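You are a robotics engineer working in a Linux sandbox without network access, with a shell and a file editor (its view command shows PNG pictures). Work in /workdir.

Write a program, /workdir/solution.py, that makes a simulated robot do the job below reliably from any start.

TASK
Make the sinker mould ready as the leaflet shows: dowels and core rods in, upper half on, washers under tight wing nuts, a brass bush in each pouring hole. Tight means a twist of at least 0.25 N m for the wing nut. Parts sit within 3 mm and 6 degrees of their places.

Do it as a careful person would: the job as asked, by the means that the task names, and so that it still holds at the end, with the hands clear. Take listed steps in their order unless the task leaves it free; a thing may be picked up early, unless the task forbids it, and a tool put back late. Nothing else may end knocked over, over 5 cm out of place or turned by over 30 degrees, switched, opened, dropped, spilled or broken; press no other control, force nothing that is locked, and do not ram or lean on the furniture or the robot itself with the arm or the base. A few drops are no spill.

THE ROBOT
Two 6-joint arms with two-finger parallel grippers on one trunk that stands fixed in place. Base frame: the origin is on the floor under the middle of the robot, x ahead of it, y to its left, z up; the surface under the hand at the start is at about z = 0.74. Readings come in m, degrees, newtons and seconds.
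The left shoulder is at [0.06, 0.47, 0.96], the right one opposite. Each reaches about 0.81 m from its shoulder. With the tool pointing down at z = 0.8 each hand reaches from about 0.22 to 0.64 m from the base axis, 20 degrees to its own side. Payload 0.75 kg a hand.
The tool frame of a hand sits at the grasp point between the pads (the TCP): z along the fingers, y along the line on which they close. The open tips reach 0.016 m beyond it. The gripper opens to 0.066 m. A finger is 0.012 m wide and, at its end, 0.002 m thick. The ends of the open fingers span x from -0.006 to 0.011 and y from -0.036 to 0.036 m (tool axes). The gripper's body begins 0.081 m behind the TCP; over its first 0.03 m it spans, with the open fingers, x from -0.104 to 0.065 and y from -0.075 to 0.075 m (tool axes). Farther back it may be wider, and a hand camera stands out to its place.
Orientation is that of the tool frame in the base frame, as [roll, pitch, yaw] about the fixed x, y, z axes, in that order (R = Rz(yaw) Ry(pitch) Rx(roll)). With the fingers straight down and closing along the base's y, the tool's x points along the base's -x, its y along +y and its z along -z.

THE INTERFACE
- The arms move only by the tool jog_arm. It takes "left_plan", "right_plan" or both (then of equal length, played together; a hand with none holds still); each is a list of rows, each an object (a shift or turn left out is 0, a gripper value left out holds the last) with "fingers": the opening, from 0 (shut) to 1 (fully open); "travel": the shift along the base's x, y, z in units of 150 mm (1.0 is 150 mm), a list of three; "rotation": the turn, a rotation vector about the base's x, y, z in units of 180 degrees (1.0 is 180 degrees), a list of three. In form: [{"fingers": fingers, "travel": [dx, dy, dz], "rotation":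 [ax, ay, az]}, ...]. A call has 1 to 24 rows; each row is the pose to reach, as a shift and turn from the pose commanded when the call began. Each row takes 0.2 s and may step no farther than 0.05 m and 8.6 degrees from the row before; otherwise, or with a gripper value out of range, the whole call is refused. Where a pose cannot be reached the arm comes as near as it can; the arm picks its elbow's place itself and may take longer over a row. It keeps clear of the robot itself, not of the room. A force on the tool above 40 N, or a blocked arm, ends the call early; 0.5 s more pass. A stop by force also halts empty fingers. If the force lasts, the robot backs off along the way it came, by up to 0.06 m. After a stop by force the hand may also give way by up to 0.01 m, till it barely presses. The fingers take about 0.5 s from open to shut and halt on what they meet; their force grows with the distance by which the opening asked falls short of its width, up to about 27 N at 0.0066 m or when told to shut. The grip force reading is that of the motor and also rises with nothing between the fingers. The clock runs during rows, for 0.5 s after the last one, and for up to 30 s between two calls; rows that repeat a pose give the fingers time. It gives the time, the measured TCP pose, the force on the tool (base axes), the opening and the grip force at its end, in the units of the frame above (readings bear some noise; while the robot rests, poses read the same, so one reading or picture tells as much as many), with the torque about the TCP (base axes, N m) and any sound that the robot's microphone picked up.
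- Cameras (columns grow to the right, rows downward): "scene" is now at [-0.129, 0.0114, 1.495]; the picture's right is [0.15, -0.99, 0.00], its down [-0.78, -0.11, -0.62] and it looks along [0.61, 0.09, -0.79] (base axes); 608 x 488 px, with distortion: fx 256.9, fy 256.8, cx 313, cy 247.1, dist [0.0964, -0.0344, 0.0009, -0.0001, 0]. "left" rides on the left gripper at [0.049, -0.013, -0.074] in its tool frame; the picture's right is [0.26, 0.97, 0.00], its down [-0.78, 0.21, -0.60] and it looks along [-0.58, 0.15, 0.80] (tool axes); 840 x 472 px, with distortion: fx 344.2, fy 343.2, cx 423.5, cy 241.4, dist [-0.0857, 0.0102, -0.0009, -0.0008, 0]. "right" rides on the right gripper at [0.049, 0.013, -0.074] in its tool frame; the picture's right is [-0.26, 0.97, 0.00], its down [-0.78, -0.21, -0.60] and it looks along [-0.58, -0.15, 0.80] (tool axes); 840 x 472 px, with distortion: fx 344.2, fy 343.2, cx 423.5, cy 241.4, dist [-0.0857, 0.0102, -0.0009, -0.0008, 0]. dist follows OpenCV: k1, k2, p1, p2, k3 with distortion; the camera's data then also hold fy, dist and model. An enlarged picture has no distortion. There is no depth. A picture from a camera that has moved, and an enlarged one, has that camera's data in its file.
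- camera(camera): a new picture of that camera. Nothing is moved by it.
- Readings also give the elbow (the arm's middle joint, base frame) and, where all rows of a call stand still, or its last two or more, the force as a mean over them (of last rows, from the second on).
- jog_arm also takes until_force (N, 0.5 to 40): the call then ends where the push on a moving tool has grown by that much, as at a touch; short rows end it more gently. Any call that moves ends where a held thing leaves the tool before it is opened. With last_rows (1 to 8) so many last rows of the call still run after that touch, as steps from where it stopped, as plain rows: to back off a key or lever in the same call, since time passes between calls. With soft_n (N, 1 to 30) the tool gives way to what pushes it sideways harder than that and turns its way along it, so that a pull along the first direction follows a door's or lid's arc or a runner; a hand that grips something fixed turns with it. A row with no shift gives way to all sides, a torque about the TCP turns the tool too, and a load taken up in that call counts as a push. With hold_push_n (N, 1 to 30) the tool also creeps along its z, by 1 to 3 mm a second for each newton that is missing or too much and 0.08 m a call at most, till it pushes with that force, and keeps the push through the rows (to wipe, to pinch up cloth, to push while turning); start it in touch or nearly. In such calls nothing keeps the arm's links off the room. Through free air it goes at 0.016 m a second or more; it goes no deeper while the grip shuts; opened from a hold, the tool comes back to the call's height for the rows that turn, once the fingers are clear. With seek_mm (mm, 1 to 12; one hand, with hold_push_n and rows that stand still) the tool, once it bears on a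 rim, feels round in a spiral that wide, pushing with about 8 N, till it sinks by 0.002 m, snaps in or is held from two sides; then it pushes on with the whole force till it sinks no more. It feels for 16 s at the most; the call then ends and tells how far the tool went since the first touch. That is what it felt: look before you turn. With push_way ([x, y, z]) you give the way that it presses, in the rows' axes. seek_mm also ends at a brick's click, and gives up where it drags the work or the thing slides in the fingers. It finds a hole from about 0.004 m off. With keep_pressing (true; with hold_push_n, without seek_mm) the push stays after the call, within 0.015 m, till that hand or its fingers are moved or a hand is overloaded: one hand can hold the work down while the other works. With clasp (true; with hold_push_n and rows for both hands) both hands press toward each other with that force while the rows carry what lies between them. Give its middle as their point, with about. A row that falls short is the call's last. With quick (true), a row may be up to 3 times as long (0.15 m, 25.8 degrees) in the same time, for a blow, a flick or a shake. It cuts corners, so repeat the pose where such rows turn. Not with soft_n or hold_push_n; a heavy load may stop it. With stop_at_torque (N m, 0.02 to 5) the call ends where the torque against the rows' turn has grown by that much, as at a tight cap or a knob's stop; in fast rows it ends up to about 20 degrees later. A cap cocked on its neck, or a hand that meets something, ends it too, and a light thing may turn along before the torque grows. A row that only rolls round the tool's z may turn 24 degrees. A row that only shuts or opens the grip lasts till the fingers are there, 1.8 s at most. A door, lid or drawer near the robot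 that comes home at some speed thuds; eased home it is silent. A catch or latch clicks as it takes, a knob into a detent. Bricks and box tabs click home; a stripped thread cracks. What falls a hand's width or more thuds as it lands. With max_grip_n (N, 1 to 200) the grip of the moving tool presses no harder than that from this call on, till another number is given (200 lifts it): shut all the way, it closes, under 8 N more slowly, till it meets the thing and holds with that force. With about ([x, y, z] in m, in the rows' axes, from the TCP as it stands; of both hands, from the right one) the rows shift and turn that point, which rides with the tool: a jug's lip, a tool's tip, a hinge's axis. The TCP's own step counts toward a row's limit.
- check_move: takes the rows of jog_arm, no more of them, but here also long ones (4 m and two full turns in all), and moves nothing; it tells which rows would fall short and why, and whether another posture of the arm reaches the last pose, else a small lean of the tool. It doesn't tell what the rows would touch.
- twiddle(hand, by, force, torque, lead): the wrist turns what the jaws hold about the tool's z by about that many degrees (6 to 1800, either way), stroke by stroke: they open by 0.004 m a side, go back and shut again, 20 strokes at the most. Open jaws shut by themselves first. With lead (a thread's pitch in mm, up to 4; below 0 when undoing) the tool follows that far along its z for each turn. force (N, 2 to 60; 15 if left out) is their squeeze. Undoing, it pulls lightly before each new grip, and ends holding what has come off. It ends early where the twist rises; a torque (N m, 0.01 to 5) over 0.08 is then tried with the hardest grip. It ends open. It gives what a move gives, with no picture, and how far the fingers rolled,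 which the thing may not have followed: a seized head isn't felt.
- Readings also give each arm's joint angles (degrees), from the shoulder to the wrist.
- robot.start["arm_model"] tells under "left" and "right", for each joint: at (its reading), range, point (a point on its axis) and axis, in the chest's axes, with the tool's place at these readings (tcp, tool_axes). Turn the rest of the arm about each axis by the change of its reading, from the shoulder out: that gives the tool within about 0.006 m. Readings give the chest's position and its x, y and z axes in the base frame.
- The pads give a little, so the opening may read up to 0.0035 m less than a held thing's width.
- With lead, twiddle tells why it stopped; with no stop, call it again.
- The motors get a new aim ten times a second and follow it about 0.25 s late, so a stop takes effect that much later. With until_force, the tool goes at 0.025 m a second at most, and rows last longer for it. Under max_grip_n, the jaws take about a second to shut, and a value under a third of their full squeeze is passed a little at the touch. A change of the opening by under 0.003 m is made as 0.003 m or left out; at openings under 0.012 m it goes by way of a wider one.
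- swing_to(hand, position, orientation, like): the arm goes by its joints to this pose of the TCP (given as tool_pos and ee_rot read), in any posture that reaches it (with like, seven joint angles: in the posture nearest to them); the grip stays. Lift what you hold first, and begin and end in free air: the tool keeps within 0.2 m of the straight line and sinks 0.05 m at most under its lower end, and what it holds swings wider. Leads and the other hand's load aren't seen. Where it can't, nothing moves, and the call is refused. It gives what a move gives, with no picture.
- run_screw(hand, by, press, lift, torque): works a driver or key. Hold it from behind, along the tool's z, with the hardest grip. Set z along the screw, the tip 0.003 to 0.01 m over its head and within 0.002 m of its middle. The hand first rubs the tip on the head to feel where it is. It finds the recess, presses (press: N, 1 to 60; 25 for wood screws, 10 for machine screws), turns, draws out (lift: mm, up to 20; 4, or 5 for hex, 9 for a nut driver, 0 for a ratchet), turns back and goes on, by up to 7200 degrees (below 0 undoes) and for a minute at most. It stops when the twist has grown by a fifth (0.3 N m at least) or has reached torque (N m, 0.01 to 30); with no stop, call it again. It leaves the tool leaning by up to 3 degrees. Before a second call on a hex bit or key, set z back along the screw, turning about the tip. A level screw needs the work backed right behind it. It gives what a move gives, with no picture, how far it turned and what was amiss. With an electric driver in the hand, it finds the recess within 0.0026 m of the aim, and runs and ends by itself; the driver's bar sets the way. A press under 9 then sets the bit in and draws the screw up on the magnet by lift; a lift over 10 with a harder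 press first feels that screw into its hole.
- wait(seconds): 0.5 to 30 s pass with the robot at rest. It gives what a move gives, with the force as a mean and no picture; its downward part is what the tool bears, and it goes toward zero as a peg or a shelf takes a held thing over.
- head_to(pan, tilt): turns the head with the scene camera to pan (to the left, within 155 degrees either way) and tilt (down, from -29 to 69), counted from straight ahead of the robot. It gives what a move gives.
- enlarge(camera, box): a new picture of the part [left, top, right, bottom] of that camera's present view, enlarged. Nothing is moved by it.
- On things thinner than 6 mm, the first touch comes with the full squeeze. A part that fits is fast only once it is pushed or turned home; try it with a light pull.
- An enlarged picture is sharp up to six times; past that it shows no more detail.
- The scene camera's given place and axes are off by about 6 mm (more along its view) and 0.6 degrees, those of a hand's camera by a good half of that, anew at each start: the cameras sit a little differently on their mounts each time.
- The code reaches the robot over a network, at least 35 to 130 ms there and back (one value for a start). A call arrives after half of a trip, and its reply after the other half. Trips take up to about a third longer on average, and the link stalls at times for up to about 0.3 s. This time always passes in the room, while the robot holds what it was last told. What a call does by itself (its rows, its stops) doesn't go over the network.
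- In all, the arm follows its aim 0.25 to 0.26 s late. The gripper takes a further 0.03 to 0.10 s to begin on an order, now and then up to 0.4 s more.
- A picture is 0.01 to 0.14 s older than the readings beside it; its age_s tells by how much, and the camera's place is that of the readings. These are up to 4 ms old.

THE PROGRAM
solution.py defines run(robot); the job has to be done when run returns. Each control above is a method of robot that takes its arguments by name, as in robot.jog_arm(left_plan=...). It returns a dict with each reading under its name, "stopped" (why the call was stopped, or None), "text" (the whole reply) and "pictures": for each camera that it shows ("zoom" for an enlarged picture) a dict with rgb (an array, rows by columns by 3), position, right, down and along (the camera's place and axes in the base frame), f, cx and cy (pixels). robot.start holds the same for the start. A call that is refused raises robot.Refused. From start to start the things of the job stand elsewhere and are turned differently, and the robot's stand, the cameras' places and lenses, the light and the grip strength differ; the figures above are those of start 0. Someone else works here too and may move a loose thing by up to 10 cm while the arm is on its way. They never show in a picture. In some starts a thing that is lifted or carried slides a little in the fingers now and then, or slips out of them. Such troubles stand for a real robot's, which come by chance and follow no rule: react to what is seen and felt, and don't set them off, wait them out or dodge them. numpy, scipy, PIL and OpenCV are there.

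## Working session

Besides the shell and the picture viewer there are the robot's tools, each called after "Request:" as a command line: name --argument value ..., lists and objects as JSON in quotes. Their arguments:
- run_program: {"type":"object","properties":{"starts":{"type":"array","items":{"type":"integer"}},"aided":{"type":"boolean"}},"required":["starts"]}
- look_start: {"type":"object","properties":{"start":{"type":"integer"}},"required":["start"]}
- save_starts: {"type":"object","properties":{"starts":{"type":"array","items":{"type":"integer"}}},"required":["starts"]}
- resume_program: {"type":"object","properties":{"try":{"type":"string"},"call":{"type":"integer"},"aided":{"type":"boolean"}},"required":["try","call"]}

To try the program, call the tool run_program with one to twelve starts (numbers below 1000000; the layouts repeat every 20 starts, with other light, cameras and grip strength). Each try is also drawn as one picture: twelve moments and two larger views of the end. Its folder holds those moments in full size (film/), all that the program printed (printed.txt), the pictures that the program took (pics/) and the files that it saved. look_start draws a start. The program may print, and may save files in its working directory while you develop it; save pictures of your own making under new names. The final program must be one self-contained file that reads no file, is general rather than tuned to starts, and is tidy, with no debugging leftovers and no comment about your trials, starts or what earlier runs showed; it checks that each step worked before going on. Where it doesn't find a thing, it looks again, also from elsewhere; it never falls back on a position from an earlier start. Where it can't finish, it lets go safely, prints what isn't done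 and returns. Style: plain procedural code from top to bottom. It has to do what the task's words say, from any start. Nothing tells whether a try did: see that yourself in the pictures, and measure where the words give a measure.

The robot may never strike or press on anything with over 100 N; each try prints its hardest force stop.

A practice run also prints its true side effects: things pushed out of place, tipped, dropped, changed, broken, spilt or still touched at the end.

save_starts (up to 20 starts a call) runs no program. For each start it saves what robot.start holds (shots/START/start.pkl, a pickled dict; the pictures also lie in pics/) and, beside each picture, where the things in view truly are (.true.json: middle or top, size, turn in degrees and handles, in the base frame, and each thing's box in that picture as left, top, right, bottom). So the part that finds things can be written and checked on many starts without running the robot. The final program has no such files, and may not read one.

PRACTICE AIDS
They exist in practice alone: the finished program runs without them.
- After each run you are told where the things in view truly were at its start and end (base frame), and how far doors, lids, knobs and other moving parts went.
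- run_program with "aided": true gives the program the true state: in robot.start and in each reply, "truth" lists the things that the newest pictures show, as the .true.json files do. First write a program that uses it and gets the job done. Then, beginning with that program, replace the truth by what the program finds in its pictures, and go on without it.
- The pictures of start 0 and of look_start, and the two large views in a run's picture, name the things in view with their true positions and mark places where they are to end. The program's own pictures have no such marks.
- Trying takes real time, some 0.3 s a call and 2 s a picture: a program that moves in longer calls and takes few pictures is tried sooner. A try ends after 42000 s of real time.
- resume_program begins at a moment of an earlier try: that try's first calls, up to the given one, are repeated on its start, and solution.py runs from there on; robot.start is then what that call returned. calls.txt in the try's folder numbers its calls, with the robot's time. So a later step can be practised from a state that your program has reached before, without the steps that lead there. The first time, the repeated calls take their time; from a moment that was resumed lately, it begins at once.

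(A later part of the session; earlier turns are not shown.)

```bash
cd /workdir && cat src/p4_see.py
```

```text
# ---------------------------------------------------------------- edges in pictures

def camera_pose(picture):
    axes = Rotation.from_matrix(np.c_[picture["right"], picture["down"], picture["along"]]).as_matrix()
    return pose(picture["position"], axes)


def contrast(slope, level):
    """How strong a change of colour is; a change of brightness alone, as at a shadow, counts less."""
    change = slope / (level + 20)
    bright = change.mean(-1, keepdims=True)
    return np.sqrt(bright[..., 0] ** 2 + 4 * ((change - bright) ** 2).sum(-1))


def make_view(picture, camera):
    """An enlarged picture, which has no distortion, made ready for fitting."""
    image = picture["rgb"].astype(np.float32)
    view = Record(camera=camera, read=camera_pose(picture), f=picture["f"], edges=None, colours=None, screens=[],
                  centre=np.array([picture["cx"], picture["cy"]]), size=np.array(image.shape[1::-1]),
                  smooth=cv2.GaussianBlur(image, (0, 0), 0.9), level=cv2.GaussianBlur(image, (0, 0), 5))
    few = view.smooth[::4]
    view.grain = 2 * np.median(contrast((few[:, 2:] - few[:, :-2]) / 2, view.level[::4, 1:-1]))
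    return view


def project(view, points):
    """The pixels and depths of points."""
    local = apply(inverse(view.T), points)
    depth = local[..., 2:]
    return local[..., :2] / np.maximum(depth, 0.005) * view.f + view.centre, depth[..., 0]


def within(view, pixels, border):
    return (pixels > border).all(-1) & (pixels < view.size - 1 - border).all(-1)


def pixel_slopes(view, points, origin):
    """How the pixels of points change with a nudge of their body about origin."""
    x, y, z = apply(inverse(view.T), points).T
    shift = np.stack([np.c_[1 / z, 0 * z, -x / z ** 2], np.c_[0 * z, 1 / z, -y / z ** 2]], 1) * view.f @ view.T[:3, :3].T
    return np.concatenate([shift, np.cross((points - origin)[:, None], shift)], 2)


def hidden_by(form, T, points, eye, margin):
    """Which points a form at T, grown by margin, hides from the eye."""
    back = inverse(T)
    points, eye = apply(back, points), apply(back, eye)
    rays = eye - points
    ways = unit(rays)

    def passing(middle, radius):
        to = middle - eye
        return np.flatnonzero(to @ to - (ways @ to) ** 2 < (radius + 2 * abs(margin)) ** 2)

    hidden = np.zeros(len(points), bool)
    for solid in form.solids if len(passing(form.middle, form.radius)) else ():
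        near = passing(solid["middle"], solid["radius"])
        room = solid["offsets"] + margin - points[near] @ solid["normals"].T
        speed = rays[near] @ solid["normals"].T
        t = room / np.where(np.abs(speed) < 1e-9, 1e-9, speed)
        hidden[near] |= np.where(speed <= -1e-9, t, 0).max(1, initial=0) < np.where(speed > -1e-9, t, 1).min(1, initial=1)
    return hidden


def in_sight(view, points, blockers):
    pixels, depth = project(view, points)
    keep = (depth > 0.015) & within(view, pixels, 4)
    for form, T, margin in blockers:
        if keep.any():
            keep[keep] = ~hidden_by(form, T, points[keep], view.T[:3, 3], margin)
    return keep


def outline(view, form, T, blockers):
    """The edge points of a form that a view shows: their trust, places, pixels and normals in the picture."""
    way = unit(apply(inverse(T), view.T[:3, 3]) - form.point)
    a, b = (form.n1 * way).sum(1), (form.n2 * way).sum(1)
    index = np.flatnonzero((a * b < 0) | (form.sharp & (np.maximum(a, b) > 0.12)))
    index = index[in_sight(view, apply(T, form.point[index]), [(form, T, -0.2 * MM)] + blockers)]
    points = apply(T, form.point[index])
    pixels = project(view, points)[0]
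    along = project(view, points + 0.1 * MM * form.tangent[index] @ T[:3, :3].T)[0] - pixels
    return form.trust[index], points, pixels, unit(along[:, ::-1] * [1, -1])


def sample(image, pixels):
    pixels = pixels.astype(np.float32)
    return cv2.remap(image, pixels[..., 0], pixels[..., 1], cv2.INTER_LINEAR, borderMode=cv2.BORDER_REPLICATE)


def nearest_edges(view, pixels, normals, blur):
    """For each pixel, how far along its normal the picture has an edge within about blur, and how surely (0 to 1)."""
    reach = int(3 * blur + 1)
    line = pixels[:, None] + np.arange(-reach - 2, reach + 3)[None, :, None] * normals[:, None]
    side = 1.5 * normals[:, None, ::-1] * [1, -1]
    colour = sum(sample(view.smooth, line + k * side) for k in (-1, 0, 1)) / 3
    strength = contrast((colour[:, 2:] - colour[:, :-2]) / 2, sample(view.level, pixels[:, None]))
    left, here, right = strength[:, :-2], strength[:, 1:-1], strength[:, 2:]
    peak = (here > left) & (here >= right)
    offset = np.arange(-reach, reach + 1) + 0.5 * (left - right) / np.minimum(left - 2 * here + right, -1e-9) * peak
    above = np.maximum(here - view.grain, 0)
    weight = peak * above / (above + 0.03) * np.exp(-offset ** 2 / (2 * blur ** 2))
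    total = weight.sum(1)
    return (weight * offset).sum(1) / (total + 1e-9), total / (total + 0.15)


def edge_maps(view, blur):
    """For eight directions of the normal, how near each pixel of the halved picture is to such an edge."""
    if view.edges is None:
        small, level = cv2.pyrDown(view.smooth), cv2.pyrDown(view.level)
        du, dv = cv2.Sobel(small, -1, 1, 0) / 8, cv2.Sobel(small, -1, 0, 1) / 8
        s = np.stack([contrast(np.cos(a) * du + np.sin(a) * dv, level) for a in np.arange(8) * np.pi / 8], -1)
        above = np.maximum(s - s.mean(-1, keepdims=True) - 0.5 * view.grain, 0)
        view.edges = {0: (above / (above + 0.015)).astype(np.float32)}
    level = max(1, int(round(2 * np.log2(blur))))
    if level not in view.edges:
        view.edges[level] = np.dstack([cv2.GaussianBlur(view.edges[0][..., k:k + 4], (0, 0), 2 ** (level / 2 - 1))
                                       for k in (0, 4)])
    return view.edges[level]


def edge_score(maps, pixels, normals, trust):
    way = np.round(np.arctan2(normals[..., 1], normals[..., 0]) / (np.pi / 8)).astype(int) % 8
    at = np.clip(np.round(pixels / 2).astype(int), 0, np.array(maps.shape[1::-1]) - 1)
    return maps[at[..., 1], at[..., 0], way] @ trust / trust.sum()


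def search(view, trust, pixels, normals, slopes, spread):
    """The nudge, drawn from the covariance spread, that lays an outline best on the picture's edges."""
    dice = np.random.default_rng(0)
    pick = dice.permutation(len(pixels))[:300]
    trust, pixels, normals = trust[pick], pixels[pick].astype(np.float32), normals[pick]
    root = np.linalg.cholesky(spread + 1e-14 * np.eye(6))
    moves = (slopes[pick] @ root).astype(np.float32)
    scale = np.sqrt((moves ** 2).sum((1, 2)).mean())
    count = int(np.clip(80 * scale, 500, 3000))
    tries, width = dice.normal(size=(count, 6)) * dice.uniform(0.2, 1.3, (count, 1)), 1.0
    while True:
        moved = pixels + np.tensordot(tries.astype(np.float32), moves, (1, 2))
        score = edge_score(edge_maps(view, max(1.5, 0.25 * width * scale)), moved, normals, trust)
        best = tries[np.argsort(-score * (1 - 0.004 * (tries ** 2).sum(1)))[:count // 100 + 10]]
        if width * scale < 2.5:
            return root @ best[0]
        width *= 0.6
        tries = np.vstack([best, np.repeat(best, 30, 0) + 0.5 * width * dice.normal(size=(30 * len(best), 6))])


def fit(view, form, T, spread, blockers, d=None):
    """Lays a form, believed at T with the covariance spread, on a view, beginning at the nudge d if one is given.

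    Gives the nudge, what the edges tell of it as an information matrix and vector, the share of the outline
    that lies on edges and the outline's weight; or None where too little of the form is in sight.
    """
    trust, points, pixels, normals = outline(view, form, T if d is None else nudge(T, d), blockers)
    if trust.sum() < 10:
        return None
    if d is None:
        slopes = pixel_slopes(view, points, T[:3, 3])
        across = np.einsum("ni,nij->nj", normals, slopes)
        vague = np.sqrt(((across @ spread) * across).sum(1).mean()) > 1.8
        d = search(view, trust, pixels, normals, slopes, spread) if vague else np.zeros(6)
    for blur in (2.6, 2, 1.5, 1.2, 1.2):
        placed = nudge(T, d)
        trust, points, pixels, normals = outline(view, form, placed, blockers)
        if trust.sum() < 8:
            return None
        offset, sure = nearest_edges(view, pixels, normals, blur)
        across = np.einsum("ni,nij->nj", normals, pixel_slopes(view, points, placed[:3, 3]))
        weighed = across.T * trust * sure / (2 * blur ** 2)
        H = weighed @ across
        g = weighed @ offset + H @ d
        d = spread @ np.linalg.solve(np.eye(6) + H @ spread, g)
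    return Record(d=d, H=H, g=g, support=trust @ sure / trust.sum(), weight=trust.sum(), T=nudge(T, d))


# ---------------------------------------------------------------- the filter

def place_of(job, thing):
    """A thing's pose on the bench; one that is held is kept in the axes of its tool."""
    return tool_of(job, thing.hand) @ thing.T if thing.hand else thing.T


def believe(job, thing, T, spread, hand=None, sway=None):
    """Enters a thing at T, in doubt by spread and by the errors sway @ state of what it was placed by."""
    thing.T, thing.hand, thing.seat = T, hand, None
    job.P[thing.slot] = job.P[:, thing.slot] = 0
    job.P[thing.slot, thing.slot] = spread
    if sway is not None:
        job.P[thing.slot] += sway @ job.P
        job.P[:, thing.slot] += job.P @ sway.T


def believe_on_base(job, thing, local, spread):
    """Enters a part at a pose and with a doubt that are given in the axes of the base."""
    T, axes, sway = job.base.T @ local, both(job.base.T[:3, :3]), np.zeros((6, len(job.P)))
    sway[:, job.base.slot] = lever(job.base.T[:3, 3], T[:3, 3])
    believe(job, thing, T, axes @ spread @ axes.T, sway=sway)


def lose(job, thing):
    """Counts a thing as missing, with a hint where to look for it first."""
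    job.hints.append((thing.kind, place_of(job, thing)))
    thing.T, thing.hand, thing.sure, thing.surveyed = None, None, False, False
    carry_along(job)


def carry_along(job):
    """Keeps what is seated or on a stud with the base; a seated upper half is a piece of the mould's own model."""
    for thing in job.things:
        if thing.seat is not None:
            thing.T = None if job.base.T is None or thing.kind == "upper" else job.base.T @ thing.seat
        elif thing.stud is not None and (thing.T is None or job.base.T is None):
            thing.T = None if job.base.T is None else raised(job.base.T @ thing.stud, 4 * MM)


def shake(job, thing, shift, angle):
    """Allows for a thing having moved by some millimetres and degrees; what is heavy stays flat on the bench."""
    flat = np.array([1, 1, 0, 0, 0, 1]) if thing.kind in FITTINGS else 1
    job.P[thing.slot, thing.slot] += doubt(shift, angle) * flat


def known(job, *kinds):
    return [thing for thing in job.things if thing.T is not None and (not kinds or thing.kind in kinds)]


def loose(job, *kinds):
    """The parts that lie somewhere but in a seat or in a hand."""
    return [thing for thing in known(job, *kinds or PARTS) if thing.seat is None and not thing.hand]


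def missing(job, *kinds):
    return [thing for thing in job.things if thing.T is None and thing.seat is None and (not kinds or thing.kind in kinds)]


def fingers_of(job, hand):
    half = job.arms[hand].opening / 2
    return [Record(kind=kind, T=pose(side * half * EY), hand=hand, slot=None)
            for kind, side in (("finger -", -1), ("finger +", 1))]


def aim_view(job, view):
    """Sets a view's pose to where its camera truly is."""
    if view.camera == "scene":
        view.T = nudge(view.read, job.error[SCENE])
    else:
        view.T = tool_of(job, view.camera) @ nudge(job.arms[view.camera].mount, job.error[MOUNT[view.camera]])


def relative_sway(job, view, thing):
    """How errors of the state nudge a thing against the camera of a view."""
    point = place_of(job, thing)[:3, 3]
    M = tool_sway(job, thing.hand, point) if thing.hand else np.zeros((6, len(job.P)))
    if thing.slot:
        M[:, thing.slot] = both(tool_of(job, thing.hand)[:3, :3]) if thing.hand else np.eye(6)
    if view.camera == "scene":
        M[:, SCENE] = -lever(view.T[:3, 3], point)
    else:
        M -= tool_sway(job, view.camera, point)
        M[:, MOUNT[view.camera]] = -lever(view.T[:3, 3], point) @ both(tool_of(job, view.camera)[:3, :3])
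    if thing.kind in ROUND:
        axis = place_of(job, thing)[:3, 2]
        M[3:] -= np.outer(axis, axis @ M[3:])
    return M


def learn(job, M, spread, H, g):
    """Takes in information (H, g) about the nudge M @ state, whose covariance before it was spread."""
    gain = job.P @ M.T @ np.linalg.inv(np.eye(6) + H @ spread)
    change = gain @ g
    job.P -= gain @ H @ M @ job.P
    job.P = (job.P + job.P.T) / 2
    job.error += change[:FIRST_THING]
    for thing in known(job):
        thing.T = nudge(thing.T, change[thing.slot])
    carry_along(job)


def blockers_for(job, view, thing):
    fingers = fingers_of(job, view.camera) if view.camera in HANDS else []
    others = [other for other in known(job) + fingers if other is not thing and (other.slot or other.kind != thing.kind)]
    return view.screens + [(FORMS[other.kind], place_of(job, other), (-0.2 if other.kind in LARGE else 0.7) * MM)
                           for other in others]


def model_doubt(view, thing, T):
    """What a wire model's own faults and a blurred outline leave open, however many edges agree."""
    radius = FORMS[thing.kind].radius
    ray = T[:3, 3] - view.T[:3, 3]
    spread = doubt(0.12, 0.15 / (radius / MM) / DEG)
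    spread[:3, :3] += np.outer(ray, ray) * ((1.5 if thing.kind == "nut" else 0.22) * MM / radius) ** 2
    return spread


def sight(job, view, thing, d=None, least=None):
    """Fits a thing in a view, and learns from it if the fit has the least support asked or else is borne out."""
    aim_view(job, view)
    T, M = place_of(job, thing), relative_sway(job, view, thing)
    spread = M @ job.P @ M.T + model_doubt(view, thing, T)
    blockers = blockers_for(job, view, thing)
    found = fit(view, FORMS[thing.kind], T, spread, blockers, d)
    if found:
        found.good = found.support > least if least else borne_out(job, view, thing, found, blockers)
        found.good &= not wrong_way_up(view, thing, found.T)
        if found.good:
            learn(job, M, spread, found.H, found.g)
    return found


def rough_shift(job, view, anchor):
    """The nudge of the anchor by which all that is well known falls on the edges of a badly aimed view."""
    aim_view(job, view)
    sure = [thing for thing in known(job) if not thing.hand]
    lines = [outline(view, FORMS[thing.kind], thing.T, blockers_for(job, view, thing)) for thing in sure]
    trust, points, pixels, normals = (np.concatenate(column) for column in zip(*lines))
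    M = relative_sway(job, view, anchor)
    return search(view, trust, pixels, normals, pixel_slopes(view, points, anchor.T[:3, 3]), M @ job.P @ M.T)


def hand_view(job, hand):
    return make_view(job.robot.enlarge(camera=hand, box=[120, 0, 720, 337])["pictures"]["zoom"], hand)


def large_in(job, view, besides=None):
    """The large things in a hand's view with the weights of their outlines, the weightiest first."""
    note_posture(job, view.camera, view.read @ inverse(job.arms[view.camera].mount))
    aim_view(job, view)
    things = [thing for thing in known(job, *LARGE) if not thing.hand and thing is not besides]
    weights = [outline(view, FORMS[thing.kind], thing.T, [])[0].sum() for thing in things]
    return [(things[i], weights[i]) for i in np.argsort(weights)[::-1] if weights[i] > 30]


def study(job, view, besides=None, rough=False):
    """Learns from the fingers and the large things in a hand's view, and gives the fits of the latter."""
    things = large_in(job, view, besides)
    if job.arms[view.camera].held is None:
        for finger in fingers_of(job, view.camera):
            sight(job, view, finger)
    fits = [sight(job, view, thing, rough_shift(job, view, thing) if rough and not rank else None)
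            for rank, (thing, _) in enumerate(things)]
    return [found for found in fits if found]


def look(job, hand, besides=None):
    view = hand_view(job, hand)
    study(job, view, besides)
    return view


def follow_up(job, view, thing, slight, great):
    """Finds a thing again that may have moved slightly or, if that fits poorly, more (millimetres and degrees)."""
    for moved, least in ((slight, 0.7), (great, None)):
        shake(job, thing, *moved)
        found = sight(job, view, thing, least=least)
        if found and found.good:
            return found
    return None
```

```bash
cd /workdir && cat src/p5_find.py
```

```text
# ---------------------------------------------------------------- finding things

# Hues as the logarithms of red and blue over green, counted from the bench's own green.
COLOURS = ("bench", "wood", "dim", "grey", "dark", "orange", "brass", "gaudy", "taken")
BENCH, WOOD, DIM, GREY, DARK, ORANGE, BRASS, GAUDY, TAKEN = range(len(COLOURS))
HUES = {"bench": [(0, 0)], "wood": [(0.38, -0.18), (0.43, -0.28)], "grey": [(0.13, 0.07), (0.22, 0.11)],
        "orange": [(0.6, -0.4), (0.72, -0.65)], "brass": [(0.3, -0.7), (0.47, -0.68), (0.6, -1), (0.7, -1.5)],
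        "gaudy": [(1.2, 0), (-0.4, 0.7)]}
# How well each colour of a pixel speaks for a face of the given colour. Dim is shadow, or metal that mirrors the ground.
LIKENESS = {"wood": (-1, 1, 0, -0.3, -0.2, 0, 0, 0, 0),
            "grey": (-1, -0.6, 0.25, 1, 0.3, -1, -1, 0, -0.5),
            "dark": (-1, -1, 0.35, 0.1, 1, -1, -1, -1, -0.5),
            "orange": (-1, -0.7, -0.5, -1, -0.5, 1, -0.3, 0, -0.5),
            "brass": (-1, -0.8, -0.4, -1, -0.2, -0.2, 1, -1, -0.5),
            "red": (0, 0, 0, -3, 0, 0, 0, 8, 0)}
# The ways a thing may lie, as its turn about x in degrees.
RESTS = {"rod": (90,), "bush": (0, 180, 90, 50, 115), "dowel": (0, 90), "nut": (90, 0, 180)}
# The solids of a fitting on which a part may lie.
FLOORS = {"nut board": (0,), "rod board": (0,), "base": (0, 1, 2), "mould": (0, 1, -2)}


def colours_of(job, view):
    """The index in COLOURS of each pixel."""
    if view.colours is None:
        logs = np.log(view.smooth + 4)
        if view.camera not in job.green:
            few = logs[::8, ::8].reshape(-1, 3)
            few = few[few[:, 1] > 3.7]
            redness = few[:, 0] - few[:, 1]
            job.green[view.camera] = np.median(few[redness < np.percentile(redness, 8) + 0.06], 0)
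        logs -= job.green[view.camera]
        red, blue = logs[..., 0] - logs[..., 1], logs[..., 2] - logs[..., 1]
        nearest, view.colours = np.full(red.shape, np.inf, np.float32), np.zeros(red.shape, np.uint8)
        for name, hues in HUES.items():
            for r, b in hues:
                distance = (red - r) ** 2 + (blue - b) ** 2
                view.colours[distance < nearest] = COLOURS.index(name)
                nearest = np.minimum(nearest, distance)
        stride = 4 if view.camera == "scene" else 8
        few = cv2.medianBlur(view.smooth[::stride, ::stride, 1].astype(np.uint8), 17)
        shade = np.log((view.smooth[..., 1] + 4) / (cv2.resize(few, tuple(view.size)) + np.float32(4)))
        ground, level = view.colours <= WOOD, logs[..., 1]
        view.colours[ground & (shade < -0.28)] = DIM
        view.colours[ground & (shade < -0.7) & (level < -0.7) | (view.colours == GREY) & (level < -0.45)] = DARK
    return view.colours


def paint(canvas, pixels, value):
    cv2.fillConvexPoly(canvas, cv2.convexHull(np.round(pixels * 16).astype(np.int32)), value, shift=4)


def blank(view, canvas, form, T, value):
    """Paints over a form in a picture of the view's size."""
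    for solid in form.solids:
        pixels, depth = project(view, apply(T, solid["corners"]))
        if depth.min() > 0.005:
            paint(canvas, pixels, value)


def faces_of(form):
    return list(dict.fromkeys(solid["colour"] for solid in form.solids if solid["colour"]))


def silhouette(view, form, T, stride):
    """A mask for each of the form's colours and one for a ring round it, and their corner in the thinned picture."""
    pixels = project(view, apply(T, form.corners))[0] / stride
    corner = np.floor(pixels.min(0)).astype(int) - 4
    canvas = np.zeros(np.ceil(pixels.max(0) - corner + 5).astype(int)[::-1], np.uint8)
    faces = faces_of(form)
    for solid in form.solids:
        if solid["colour"]:
            paint(canvas, project(view, apply(T, solid["corners"]))[0] / stride - corner, faces.index(solid["colour"]) + 1)
    ring = cv2.dilate(canvas, np.ones((9, 9))) > cv2.dilate(canvas, np.ones((3, 3))) * 9
    return np.dstack([canvas == i + 1 for i in range(len(faces))] + [ring]).astype(np.float32), corner


def likeness_table(form):
    """For each colour of a pixel, what it counts in each mask of a silhouette."""
    rows = [LIKENESS[face] for face in faces_of(form)]
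    return np.array(rows + [-1.0 * (np.array(rows[0]) == 1)], np.float32).T


def cut(image, corner, size, fill):
    return cv2.warpAffine(image, np.c_[np.eye(2), -corner], tuple(size), flags=cv2.INTER_NEAREST, borderValue=fill)


def colour_match(job, view, form, T, blockers):
    """How well the colours of what is in sight of a form are right, from -1 to 1."""
    if project(view, apply(T, form.corners))[1].min() < 0.02:
        return 0
    masks, corner = silhouette(view, form, T, 1)
    size = np.array(masks.shape[1::-1])
    window = Record(T=view.T, f=view.f, centre=view.centre - corner)
    patch = cut(colours_of(job, view), corner, size, 255)
    for other, place, _ in blockers:
        if other in (FORMS["finger -"], FORMS["finger +"]):
            blank(window, patch, other, place, 255)
    seen = patch < 255
    return (masks[seen][:, :-1] * likeness_table(form)[patch[seen], :-1]).sum() / (masks[seen][:, :-1].sum() + 20)


def wrong_way_up(view, thing, T):
    """Whether a close view of a bush's end belies it: the funnel is darker than its rim, and the shoulder is not."""
    facing = unit(view.T[:3, 3] - T[:3, 3]) @ T[:3, 2]
    if thing.kind != "bush" or thing.hand or view.camera == "scene" or abs(facing) < 0.7:
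        return False
    rings = np.array([oval(0, 0, 11.2 if facing > 0 else -3.4, radius) for radius in (8, 10.2)]) * MM
    inside, rim = np.median(sample(view.smooth, project(view, apply(T, rings))[0])[..., 1], 1)
    return (inside < 0.8 * rim) != (facing > 0)


def borne_out(job, view, thing, found, blockers):
    """Whether a fit is to be believed; where the edges of a small part far away leave that open, its colour decides."""
    if found.support > 0.62 or thing.kind not in PARTS or thing.kind in LARGE:
        return found.support > 0.42
    return view.camera == "scene" and found.support > 0.42 and colour_match(job, view, FORMS[thing.kind], found.T, blockers) > 0.2


def point_at(view, pixel, height):
    """The point of a pixel's ray at the given height."""
    ray = view.T[:3, :3] @ np.r_[(pixel - view.centre) / view.f, 1]
    return view.T[:3, 3] + ray * (height - view.T[2, 3]) / min(ray[2], -0.05)


def floor_under(job, point_over):
    """The height of the bench, a board or a step of the mould under a point, which may depend on that height."""
    floor = TABLE
    for thing in known(job, *FITTINGS):
        for index in FLOORS[thing.kind]:
            corners = FORMS[thing.kind].solids[index]["corners"]
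            low, high = corners.min(0), corners.max(0)
            local = (point_over(TABLE + high[2]) - thing.T[:3, 3]) @ thing.T[:3, :2]
            if (local > low[:2]).all() and (local < high[:2]).all():
                floor = max(floor, TABLE + high[2])
    return floor


def lies_on_mould(job, thing):
    return job.base.T is not None and (np.abs(apply(inverse(job.base.T), thing.T[:3, 3])[:2]) < (0.135, 0.06)).all()


def settle(job, nut):
    """A nut shows its distance badly; one that is seen about standing or lying on the ground is taken to do so."""
    up, slot = nut.T[:3, 2], np.eye(len(job.P))[nut.slot]
    stands = up[2] > 0.7
    rest = pose(nut.T[:3, 3], turn(np.cross(up, EZ if stands else unit(up * [1, 1, 0]))) @ nut.T[:3, :3])
    rest[2, 3] = floor_under(job, lambda _: nut.T[:3, 3]) + (10 if stands else 7.8) * MM
    d, tilting = gap(rest, nut.T), unit(np.cross(up, EZ))
    if abs(d[2]) < 4 * MM and np.linalg.norm(d[3:]) < 10 * DEG:
        H = np.diag([0, 0, 1 / (0.3 * MM) ** 2, 0, 0, 0])
        H[3:, 3:] = (np.diag([1, 1, 0]) if stands else np.outer(tilting, tilting)) / DEG ** 2
        learn(job, slot, job.P[nut.slot, nut.slot], H, H @ d)


def standing(job, view, kind, pixel, R):
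    """The pose with the turn R and its origin on the ray of a pixel at which a thing stands on what is under it."""
    height = -(FORMS[kind].corners @ R[2]).min()
    floor = TABLE if kind in FITTINGS else floor_under(job, lambda level: point_at(view, pixel, level + height))
    return pose(point_at(view, pixel, floor + height), R)


def rests_of(kind, most):
    """The turns in which a thing may lie, with up to so many headings for each way."""
    return [(spin(2, yaw) @ spin(0, rest * DEG))[:3, :3] for rest in RESTS.get(kind, (0,))
            for yaw in np.linspace(0, 2 * np.pi, 1 if kind in ROUND and rest % 180 == 0 else most, endpoint=False)]


def guesses(job, view, colours, kind, pixel):
    """The poses near a pixel that explain the colours best, each unlike the others, with their scores."""
    form, table = FORMS[kind], likeness_table(FORMS[kind])
    radius = form.radius * view.f / project(view, point_at(view, pixel, TABLE + 0.02))[1]
    stride = max(1, round(radius / 28))
    at, found = np.round(pixel / stride).astype(int), []
    colours = np.ascontiguousarray(colours[::stride, ::stride])
    for R in rests_of(kind, min(72, int(1600 * form.radius))):
        masks, corner = silhouette(view, form, standing(job, view, kind, pixel, R), stride)
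        size = np.array(masks.shape[1::-1])
        scores = cv2.matchTemplate(table[cut(colours, at - size + 1, 2 * size - 1, TAKEN)], masks, cv2.TM_CCORR)
        _, score, _, shift = cv2.minMaxLoc(scores * masks[::-1, ::-1].max(-1))
        T = standing(job, view, kind, pixel + (at - size + 1 + shift - corner) * stride, R)
        found.append((score, score / masks[..., :-1].sum(), T))
    kept = []
    found.sort(key=lambda guess: -guess[0])
    for score, share, T in found:
        if share > 0.15 and score > 0.6 * found[0][0]:
            if all(np.linalg.norm(gap(T, other)[3:]) > 0.6 for _, other in kept):
                kept.append((score, T))
    return [(score / kept[0][0], T) for score, T in kept[:5 if view.camera == "scene" else 12]]


def first_doubt(view, kind, T):
    """What is open about a guess: mostly how high along its ray it lies and how it leans."""
    if kind in FITTINGS:
        return doubt(np.array([6, 6, 0.01]), np.array([0.01, 0.01, 3]))
    ray = unit(T[:3, 3] - view.T[:3, 3])
    spread = doubt(*{"upper": (4, np.array([5, 5, 3])), "rod": (2, np.array([12, 12, 5]))}.get(kind, (1.5, 8)))
    spread[:3, :3] += np.outer(ray, ray) * (6 * MM) ** 2
    if kind == "rod":
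        spread = lever(apply(T, [0, 0, -29 * MM]), T[:3, 3]) @ spread @ lever(apply(T, [0, 0, -29 * MM]), T[:3, 3]).T
    return spread


def fitted_guesses(job, view, colours, thing, pixel):
    """The fits of a thing near a pixel."""
    form, blockers, fits = FORMS[thing.kind], blockers_for(job, view, thing), []
    for share, T in guesses(job, view, colours, thing.kind, pixel):
        spread = first_doubt(view, thing.kind, T)
        found = fit(view, form, T, spread, blockers)
        if found:
            found.match = colour_match(job, view, form, found.T, blockers)
            found.worth = found.support + 0.5 * share + 0.3 * found.match - 0.005 * found.d @ np.linalg.solve(spread, found.d)
            found.ground = ground_share(view, colours, form, found.T)
            found.kind, found.guess, found.spread = thing.kind, T, spread
            fits.append(found)
    return sorted(fits, key=lambda found: -found.worth)


def take_guess(job, view, thing, found):
    """Enters a fresh find in the filter, tied to the camera that saw it."""
    thing.T = found.guess
    sway = -relative_sway(job, view, thing)
    sway[:, thing.slot] = sway[[2, 3, 4] if thing.kind in FITTINGS else [2]] = 0
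    believe(job, thing, found.guess, found.spread, sway=sway)
    sight(job, view, thing, found.d, least=0.4)
    carry_along(job)


def free_colours(job, view, besides=None):
    """The colours of a view with the fingers and the known things but the boards painted over.

    Orange and brass stay on the mould, which has neither.
    """
    colours = colours_of(job, view).copy()
    small, large = np.zeros((2, *colours.shape), np.uint8)
    for thing in known(job) + (fingers_of(job, view.camera) if view.camera in HANDS else []):
        if thing is not besides and thing.kind not in BOARDS and (not thing.hand or thing.hand == view.camera):
            blank(view, large if thing.kind in LARGE else small, FORMS[thing.kind], place_of(job, thing), 1)
    large[(colours == ORANGE) | (colours == BRASS)] = 0
    colours[cv2.dilate(small | large, np.ones((3, 3))) > 0] = TAKEN
    return colours


def blobs(job, view, colours, kind, count):
    """The pixels where the colour of a kind stands out most from bench and boards, at about its size."""
    form = FORMS[kind]
    size = min(form.solids[0]["radius"], np.sort(np.ptp(form.solids[0]["corners"], axis=0))[1] * 0.8)
    size *= 0.6 * view.f / project(view, point_at(view, view.size / 2, TABLE))[1]
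    stride = max(1, int(size / 3))

    def mean(image, width):
        small = cv2.blur(image.astype(np.float32), (stride, stride))[::stride, ::stride]
        return cv2.GaussianBlur(small, (0, 0), width * size / stride)

    key = np.maximum(likeness_table(form)[:, :2 if kind == job.base.kind else 1].max(1), 0)[colours]
    level = mean(key, 1) - mean(key, 2.5)
    ground = mean(colours <= DIM, 2.5) / (mean(colours != TAKEN, 2.5) - mean(key == 1, 2.5) * (kind in ("rod", "upper")) + 0.01)
    peaks = np.argwhere((level == cv2.dilate(level, np.ones((7, 7)))) & (level > 0.06) & (ground > (0.65 if kind == "rod" else 0.45)))
    pixels = []
    for peak in peaks[np.argsort(-level[tuple(peaks.T)])]:
        pixel = peak[::-1] * float(stride)
        x, y, _ = point_at(view, pixel, TABLE + 0.01)
        if job.front - 0.005 < x < 0.74 and abs(y) < 0.68 and all(np.linalg.norm(pixel - other) > (3.5 if kind == "rod" else 2) * size for other in pixels):
            pixels.append(pixel)
    return pixels[:count]


def ground_share(view, colours, form, T):
    """The share of bench and board in the picture just round a form."""
    masks, corner = silhouette(view, form, T, 2)
    patch = cut(colours[::2, ::2], corner, masks.shape[1::-1], TAKEN)[masks[..., -1] > 0]
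    return ((patch <= DIM).sum() + 10) / ((patch != TAKEN).sum() + 10)


def convincing(found):
    return found.support > 0.45 and found.match > 0.25 and found.ground > 0.5


def discover(job, view):
    """Finds in a view the things whose place is not known, large ones first."""
    for kinds in ((job.base.kind,), BOARDS, ("upper",), ("rod", "bush"), ("washer", "nut", "dowel")):
        wanted = {kind: missing(job, kind) for kind in kinds if missing(job, kind)}
        if not wanted:
            continue
        aim_view(job, view)
        colours = free_colours(job, view)
        fits = [found for kind, things in wanted.items()
                for pixel in blobs(job, view, colours, kind, len(things) + (2 if kind in FITTINGS else 7))
                for found in fitted_guesses(job, view, colours, things[0], pixel)[:1]]
        for found in sorted(fits, key=lambda found: -found.support - 0.3 * found.match):
            taken = [thing.T[:3, 3] for thing in known(job, *kinds) if not thing.hand]
            taken += [point for kind, point in job.mistakes if kind == found.kind]
            alone = all(np.linalg.norm(found.T[:3, 3] - point) > (0.1 if found.kind in FITTINGS else 0.015) for point in taken)
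            if wanted[found.kind] and alone and convincing(found):
                take_guess(job, view, wanted[found.kind].pop(), found)


def second_opinion(job, view, thing, found):
    """How well the scene camera's last view bears out a fit from another view."""
    ray, spread = unit(found.T[:3, 3] - view.T[:3, 3]), doubt(1, 3)
    spread[:3, :3] += np.outer(ray, ray) * (3 * MM) ** 2
    aim_view(job, job.scene)
    blockers = blockers_for(job, job.scene, thing)
    other = fit(job.scene, FORMS[thing.kind], found.T, spread, blockers)
    return other.support + 0.5 * colour_match(job, job.scene, FORMS[thing.kind], other.T, blockers) if other else 0.6


def unrest(job, heights, thing, T):
    """How many millimetres a part at T would be off resting on the ground, with a tenth for each degree of an odd lean."""
    points = apply(T, FORMS[thing.kind].point)
    sunk = floor_under(job, lambda _: points[points[:, 2].argmin()]) - points[:, 2].min()
    afloat = (points[:, 2] - heights[cells_of(points)]).min()
    lean = abs((angle_between(T[:3, 2], EZ) / DEG + 45) % 90 - 45)
    return np.clip(max(sunk, afloat) / MM - 2, 0, 6) + 0.1 * np.clip(lean - 8, 0, 15)


def unexplained(job, view, thing):
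    """A mask of the pixels of a hand's view that are not on the outline of anything known but the given thing."""
    mask = np.ones(view.size[::-1], np.float32)
    for other in known(job) + fingers_of(job, view.camera):
        if other is not thing:
            _, _, pixels, normals = outline(view, FORMS[other.kind], place_of(job, other), blockers_for(job, view, other))
            for pixel, along in zip(pixels, 9 * normals[:, ::-1] * [1, -1]):
                cv2.line(mask, np.int32(pixel - along), np.int32(pixel + along), 0, 5)
    return mask


def guesses_by_edges(job, view, mask, thing):
    """The poses within some centimetres of a part's believed place that lay its outline best on the edges in a mask."""
    edge_maps(view, 1)
    maps = edge_maps(Record(edges={0: view.edges[0] * cv2.pyrDown(mask)[..., None] ** 4}), 4)
    shifts, found = np.array(list(product(np.arange(-12, 13, 3) * MM, repeat=2))), []
    spots = thing.T[:3, 3] + np.array(list(product((-0.024, 0, 0.024), (-0.024, 0, 0.024), [0])))
    for pixel, R in product(project(view, spots)[0], rests_of(thing.kind, 24)):
        T = standing(job, view, thing.kind, pixel, R)
        trust, points, pixels, normals = outline(view, FORMS[thing.kind], T, [])
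        if within(view, pixel, 40) and trust.sum() > 20:
            moves = pixel_slopes(view, points, T[:3, 3])[..., :2]
            scores = edge_score(maps, pixels + np.tensordot(shifts, moves, (1, 2)), normals, trust)
            found.append((scores.max(), standing(job, view, thing.kind, pixel + moves.mean(0) @ shifts[scores.argmax()], R)))
    return [T for _, T in sorted(found, key=lambda guess: -guess[0])[:40]]


def fits_by_edges(job, view, thing):
    """The fits of a part that explain edges which nothing else does; on the mould, its colour does not stand out."""
    form, blockers, mask, fits = FORMS[thing.kind], blockers_for(job, view, thing), unexplained(job, view, thing), []
    for T in guesses_by_edges(job, view, mask, thing):
        spread = doubt(np.array([2, 2, 1.5]), np.array([4, 4, 8]))
        found = fit(view, form, T, spread, blockers)
        if found:
            trust, _, pixels, normals = outline(view, form, found.T, blockers)
            fresh = trust * sample(mask, pixels[None])[0]
            share = fresh @ nearest_edges(view, pixels, normals, 1.2)[1] / (0.7 * fresh.sum() + 0.3 * outline(view, form, found.T, [])[0].sum())
            found.worth, found.guess, found.spread = 0.4 + 2 * share, T, spread
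            fits += [found] * int(share > LEAST)
    return fits


def identify(job, view, thing):
    """Settles from a close view how a part lies at or near its believed place; tells whether it is there."""
    aim_view(job, view)
    colours, place = free_colours(job, view, thing), thing.T[:3, 3]
    pixels = [project(view, place)[0]] + blobs(job, view, colours, thing.kind, 2)
    fits = [found for pixel in pixels if np.linalg.norm(point_at(view, pixel, place[2]) - place) < 0.06
            for found in fitted_guesses(job, view, colours, thing, pixel) if convincing(found) and found.support > 0.55]
    if lies_on_mould(job, thing) and thing.kind not in ("rod", "bush"):
        fits += fits_by_edges(job, view, thing)
    heights = room_of(job, thing).tips
    for found in fits:
        found.worth -= 3 * np.linalg.norm(found.T[:3, 3] - place) + 0.05 * unrest(job, heights, thing, found.T)
        found.worth -= 0.3 * wrong_way_up(view, thing, found.T)
        found.worth += 0.6 * second_opinion(job, view, thing, found) if thing.surveyed else 0
    if fits:
        take_guess(job, view, thing, max(fits, key=lambda found: found.worth))
    if fits and thing.surveyed:
        sight(job, job.scene, thing)
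    return bool(fits)


def scene_picture(job, point):
    """The sharpest picture that the scene camera gives round a point."""
    middle = project(job.wide, np.array(point))[0]
    return job.robot.enlarge(camera="scene", box=[*(middle - (51, 41)), *(middle + (51, 41))])["pictures"]["zoom"]


def glance(job, point):
    """The scene camera's view of a point with the hands where they are."""
    view = make_view(scene_picture(job, point), "scene")
    for hand in HANDS:
        view.screens.append((FORMS["gripper"], tool_of(job, hand), 0))
        view.screens += [(FORMS[finger.kind], place_of(job, finger), 2 * MM) for finger in fingers_of(job, hand)]
    return view


def scene_view(job):
    """Joins enlarged pictures of the scene camera into one sharp view of the whole bench."""
    plain = job.robot.camera(camera="scene")["pictures"]["scene"]
    wide = job.wide = Record(T=camera_pose(plain), f=plain["f"], centre=np.array([plain["cx"], plain["cy"]]))
    tiles = [scene_picture(job, (x, y, TABLE)) for x in (0.37, 0.6) for y in (0.52, 0.26, 0, -0.26, -0.52)]
    f = tiles[-1]["f"]
    frame = project(wide, np.array([(0.21, 0.7, TABLE), (0.21, -0.7, TABLE), (0.85, 0, TABLE)]))[0]
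    frame = (frame - wide.centre) * f / wide.f
    centre = -frame.min(0)
    image = np.zeros((*np.ptp(frame, axis=0).astype(int)[::-1], 3), np.uint8)
    for tile in [plain] + tiles:
        k = f / tile["f"]
        warp = np.c_[k * np.eye(2), centre - k * np.array([tile["cx"], tile["cy"]])]
        cv2.warpAffine(tile["rgb"], warp, image.shape[1::-1], image, cv2.INTER_LINEAR, cv2.BORDER_TRANSPARENT)
    return make_view(dict(plain, rgb=image, f=f, cx=centre[0], cy=centre[1]), "scene")
```

```bash
cd /workdir && cat src/p7_move.py
```

```text
# ---------------------------------------------------------------- moving

PARKED = {hand: pose([0.25, SHOULDER[hand][1], 1.05]) @ DOWN for hand in HANDS}


def take_reply(job, hand, reply):
    arm = job.arms[hand]
    note_readings(job, reply)
    if reply["stopped"] or "out of reach" in reply["text"]:
        arm.aim, arm.astray = arm.q, True
        raise Trouble(f"the {hand} arm stopped: {reply['stopped'] or 'out of reach'}")


def send(job, hand, aims, opening=None, **options):
    """Commands the joint angles in aims one after the other."""
    arm = job.arms[hand]
    start, poses = chain(hand, arm.aim)[0], []
    for a, b in zip([arm.aim] + aims, aims):
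        count = 1
        while True:
            path = [chain(hand, a + (b - a) * i / count)[0] for i in range(count + 1)]
            steps = np.array([gap(*pair) for pair in zip(path[1:], path)])
            excess = max(np.linalg.norm(steps[:, :3], axis=1).max() / 0.04, np.linalg.norm(steps[:, 3:], axis=1).max() / 0.146)
            if excess <= 1:
                break
            count = int(count * excess) + 1
        poses += path[1:]
    grip = {}
    if opening is not None:
        arm.asked = min(opening, FULL_OPENING)
        grip["fingers"] = arm.asked / FULL_OPENING
    while poses:
        steps = [gap(T, start) for T in poses[:20]]
        rows = [dict(travel=list(d[:3] / 0.15), rotation=list(d[3:] / np.pi), **grip) for d in steps]
        take_reply(job, hand, job.robot.jog_arm(**{hand + "_plan": rows}, **options))
        start, poses = poses[len(steps) - 1], poses[20:]
    arm.aim = aims[-1]


def swing(job, hand, aim):
    """Commands joint angles directly, after which the commanded pose is known for sure."""
    arm, T = job.arms[hand], chain(hand, aim)[0]
    angles = Rotation.from_matrix(T[:3, :3]).as_euler("xyz", degrees=True)
    like = np.insert(aim / DEG * ([1] * 6 if hand == "right" else [-1, 1, 1, -1, 1, -1]), 2, 0)
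    for _ in range(3):
        reply = job.robot.swing_to(hand=hand, position=list(T[:3, 3]), orientation=list(angles), like=list(like))
        if arm.held or "left the tool" not in (reply["stopped"] or ""):
            break
    take_reply(job, hand, reply)
    arm.aim, arm.astray = aim, False


def aim_for(arm, hand, q, last):
    """The command under which the joints come from the readings last to rest at q, for all their sag and friction."""
    arm.way = np.where(np.abs(q - last) > 0.02 * DEG, np.sign(q - last), arm.way)
    return q + yielding(hand, q, arm.load) + arm.way * FRICTION_LAG


def follow(job, hand, path, rest=0, **options):
    """Goes through a list of joint readings; a joint that turns back has its slack taken up first."""
    arm = job.arms[hand]
    before = arm.way
    aims = [aim_for(arm, hand, path[0], arm.q)]
    if (arm.way != before)[1:3].any():
        aims.insert(0, arm.q + yielding(hand, arm.q, arm.load) + 0.7 * arm.way * FRICTION_LAG)
    aims += [aim_for(arm, hand, q, last) for q, last in zip(path[1:], path)]
    send(job, hand, aims + aims[-1:] * rest, **options)


def creep(job, hand, T, point=TIP):
    """Makes a short move that brings a point of the tool exactly to its place.

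    The shoulder sticks too much for that, so it stays as it is and the tool leans a little instead;
    less so with the upper half, which jams on its dowels unless it is level.
    """
    arm, q = job.arms[hand], solve(job, hand, T)
    stay = arm.q[1] - q[1]
    if abs(stay) < (0.6 if arm.load else 2) * DEG:
        tool, points, axes = chain(hand, q)
        effect = np.vstack([np.cross(axes, apply(tool, point) - points).T / 0.01, axes.T])
        q += np.insert(np.linalg.lstsq(np.delete(effect, 1, 1), -stay * effect[:, 1], rcond=None)[0], 1, stay)
        arm.way[1] = 0
    swing(job, hand, aim_for(arm, hand, q, arm.q))


def line_to(job, hand, T, pace):
    """The joint readings along the straight way to T, about pace apart."""
    start = tool_of(job, hand)
    d = gap(T, start)
    count = int(max(np.linalg.norm(d[:3]) / pace, np.linalg.norm(d[3:]) / (6 * DEG))) + 1
    return [readings_for(job, hand, nudge(start, d * i / count))[0] for i in range(1, count)] + [solve(job, hand, T)]


def glide(job, hand, T, pace=10 * MM, **options):
    follow(job, hand, line_to(job, hand, T, pace), **options)


def set_jaws(job, hand, opening):
    send(job, hand, [job.arms[hand].aim], opening)


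def is_rolled(T):
    return abs(T[2, 1]) > 0.6


def lifted(job, hand, T, height):
    """T raised along the fingers' faces, and drawn toward the shoulder as far as the reach demands."""
    T = pose(height * (EZ if is_rolled(T) else unit(EZ - T[2, 1] * T[:3, 1]))) @ T
    excess = readings_for(job, hand, T)[1] - LONGEST_REACH + 2 * MM
    return pose(max(excess, 0) * unit(SHOULDER[hand] - apply(T, -WRIST_TO_TCP * EZ))) @ T


def route_to(job, hand, q):
    """Joint readings that lead to q, over whatever stands in the way."""
    arm, heights = job.arms[hand], room_of(job).body
    points = np.vstack(hand_points(FULL_OPENING) + hand_points(0)[:1])
    if arm.held:
        points = np.vstack([points, apply(arm.held.T, FORMS[arm.held.kind].point[::5])])
    ends, routes = [tool_of(job, hand), tool_of(job, hand, q)], []
    for floor in TABLE + np.array([0, 0.07, 0.1, 0.13, 0.17, 0.22, 0.3]):
        rises = [max(0, floor - apply(T, points)[:, 2].min()) for T in ends]
        corners = [readings_for(job, hand, lifted(job, hand, T, rise))[0] for T, rise in zip(ends, rises)]
        corners = [arm.q] + [np.clip(corner, JOINT_LOW, JOINT_HIGH) for corner in corners] + [q]
        poses = np.array([tool_of(job, hand, a + (b - a) * share) for a, b, count in zip(corners, corners[1:], (4, 30, 4))
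                          for share in np.linspace(0, 1, count)])
        space, wanted = headroom(heights, poses, points), 0.022
        for T, there in zip(ends, space[[0, -1]]):
            away = np.linalg.norm((poses - T)[:, :2] @ np.array([[0.05, 0], [0, 0.05], [0, 0], [1, 1]]), axis=1).max(-1)
            wanted = np.minimum(wanted, there - 3 * MM + 0.5 * away)
        routes.append((min(0, (space - wanted).min(), plinth_room(poses).min() + 5 * MM), corners[1:]))
        if routes[-1][0] == 0:
            break
    return max(routes, key=lambda way: way[0])[1]


def regain(job, hand):
    """After a stop, lifts the hand and gives it a known command again."""
    arm = job.arms[hand]
    if arm.astray:
        arm.way = np.zeros(6)
        T = tool_of(job, hand)
        glide(job, hand, lifted(job, hand, T, np.clip(TABLE + 0.2 - T[2, 3], 0.001, 0.09)))
        swing(job, hand, aim_for(arm, hand, arm.q, arm.q))


def go(job, hand, q, opening=None):
    regain(job, hand)
    arm, path = job.arms[hand], []
    for corner in route_to(job, hand, q):
        if np.abs(corner - (path[-1] if path else arm.q)).max() > 0.3 * DEG:
            path.append(corner)
    arm.parked = False
    follow(job, hand, path or [q], rest=1, opening=opening)


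def park(job, hand):
    if not job.arms[hand].parked:
        go(job, hand, joints_for(hand, PARKED[hand])[0])
        job.arms[hand].parked = True


def travel(job, hand, T, opening=None):
    """Takes a hand to a pose in free air, with the other one out of the way."""
    q = solve(job, hand, T)
    park(job, HANDS[1 - HANDS.index(hand)])
    go(job, hand, q, opening)
```

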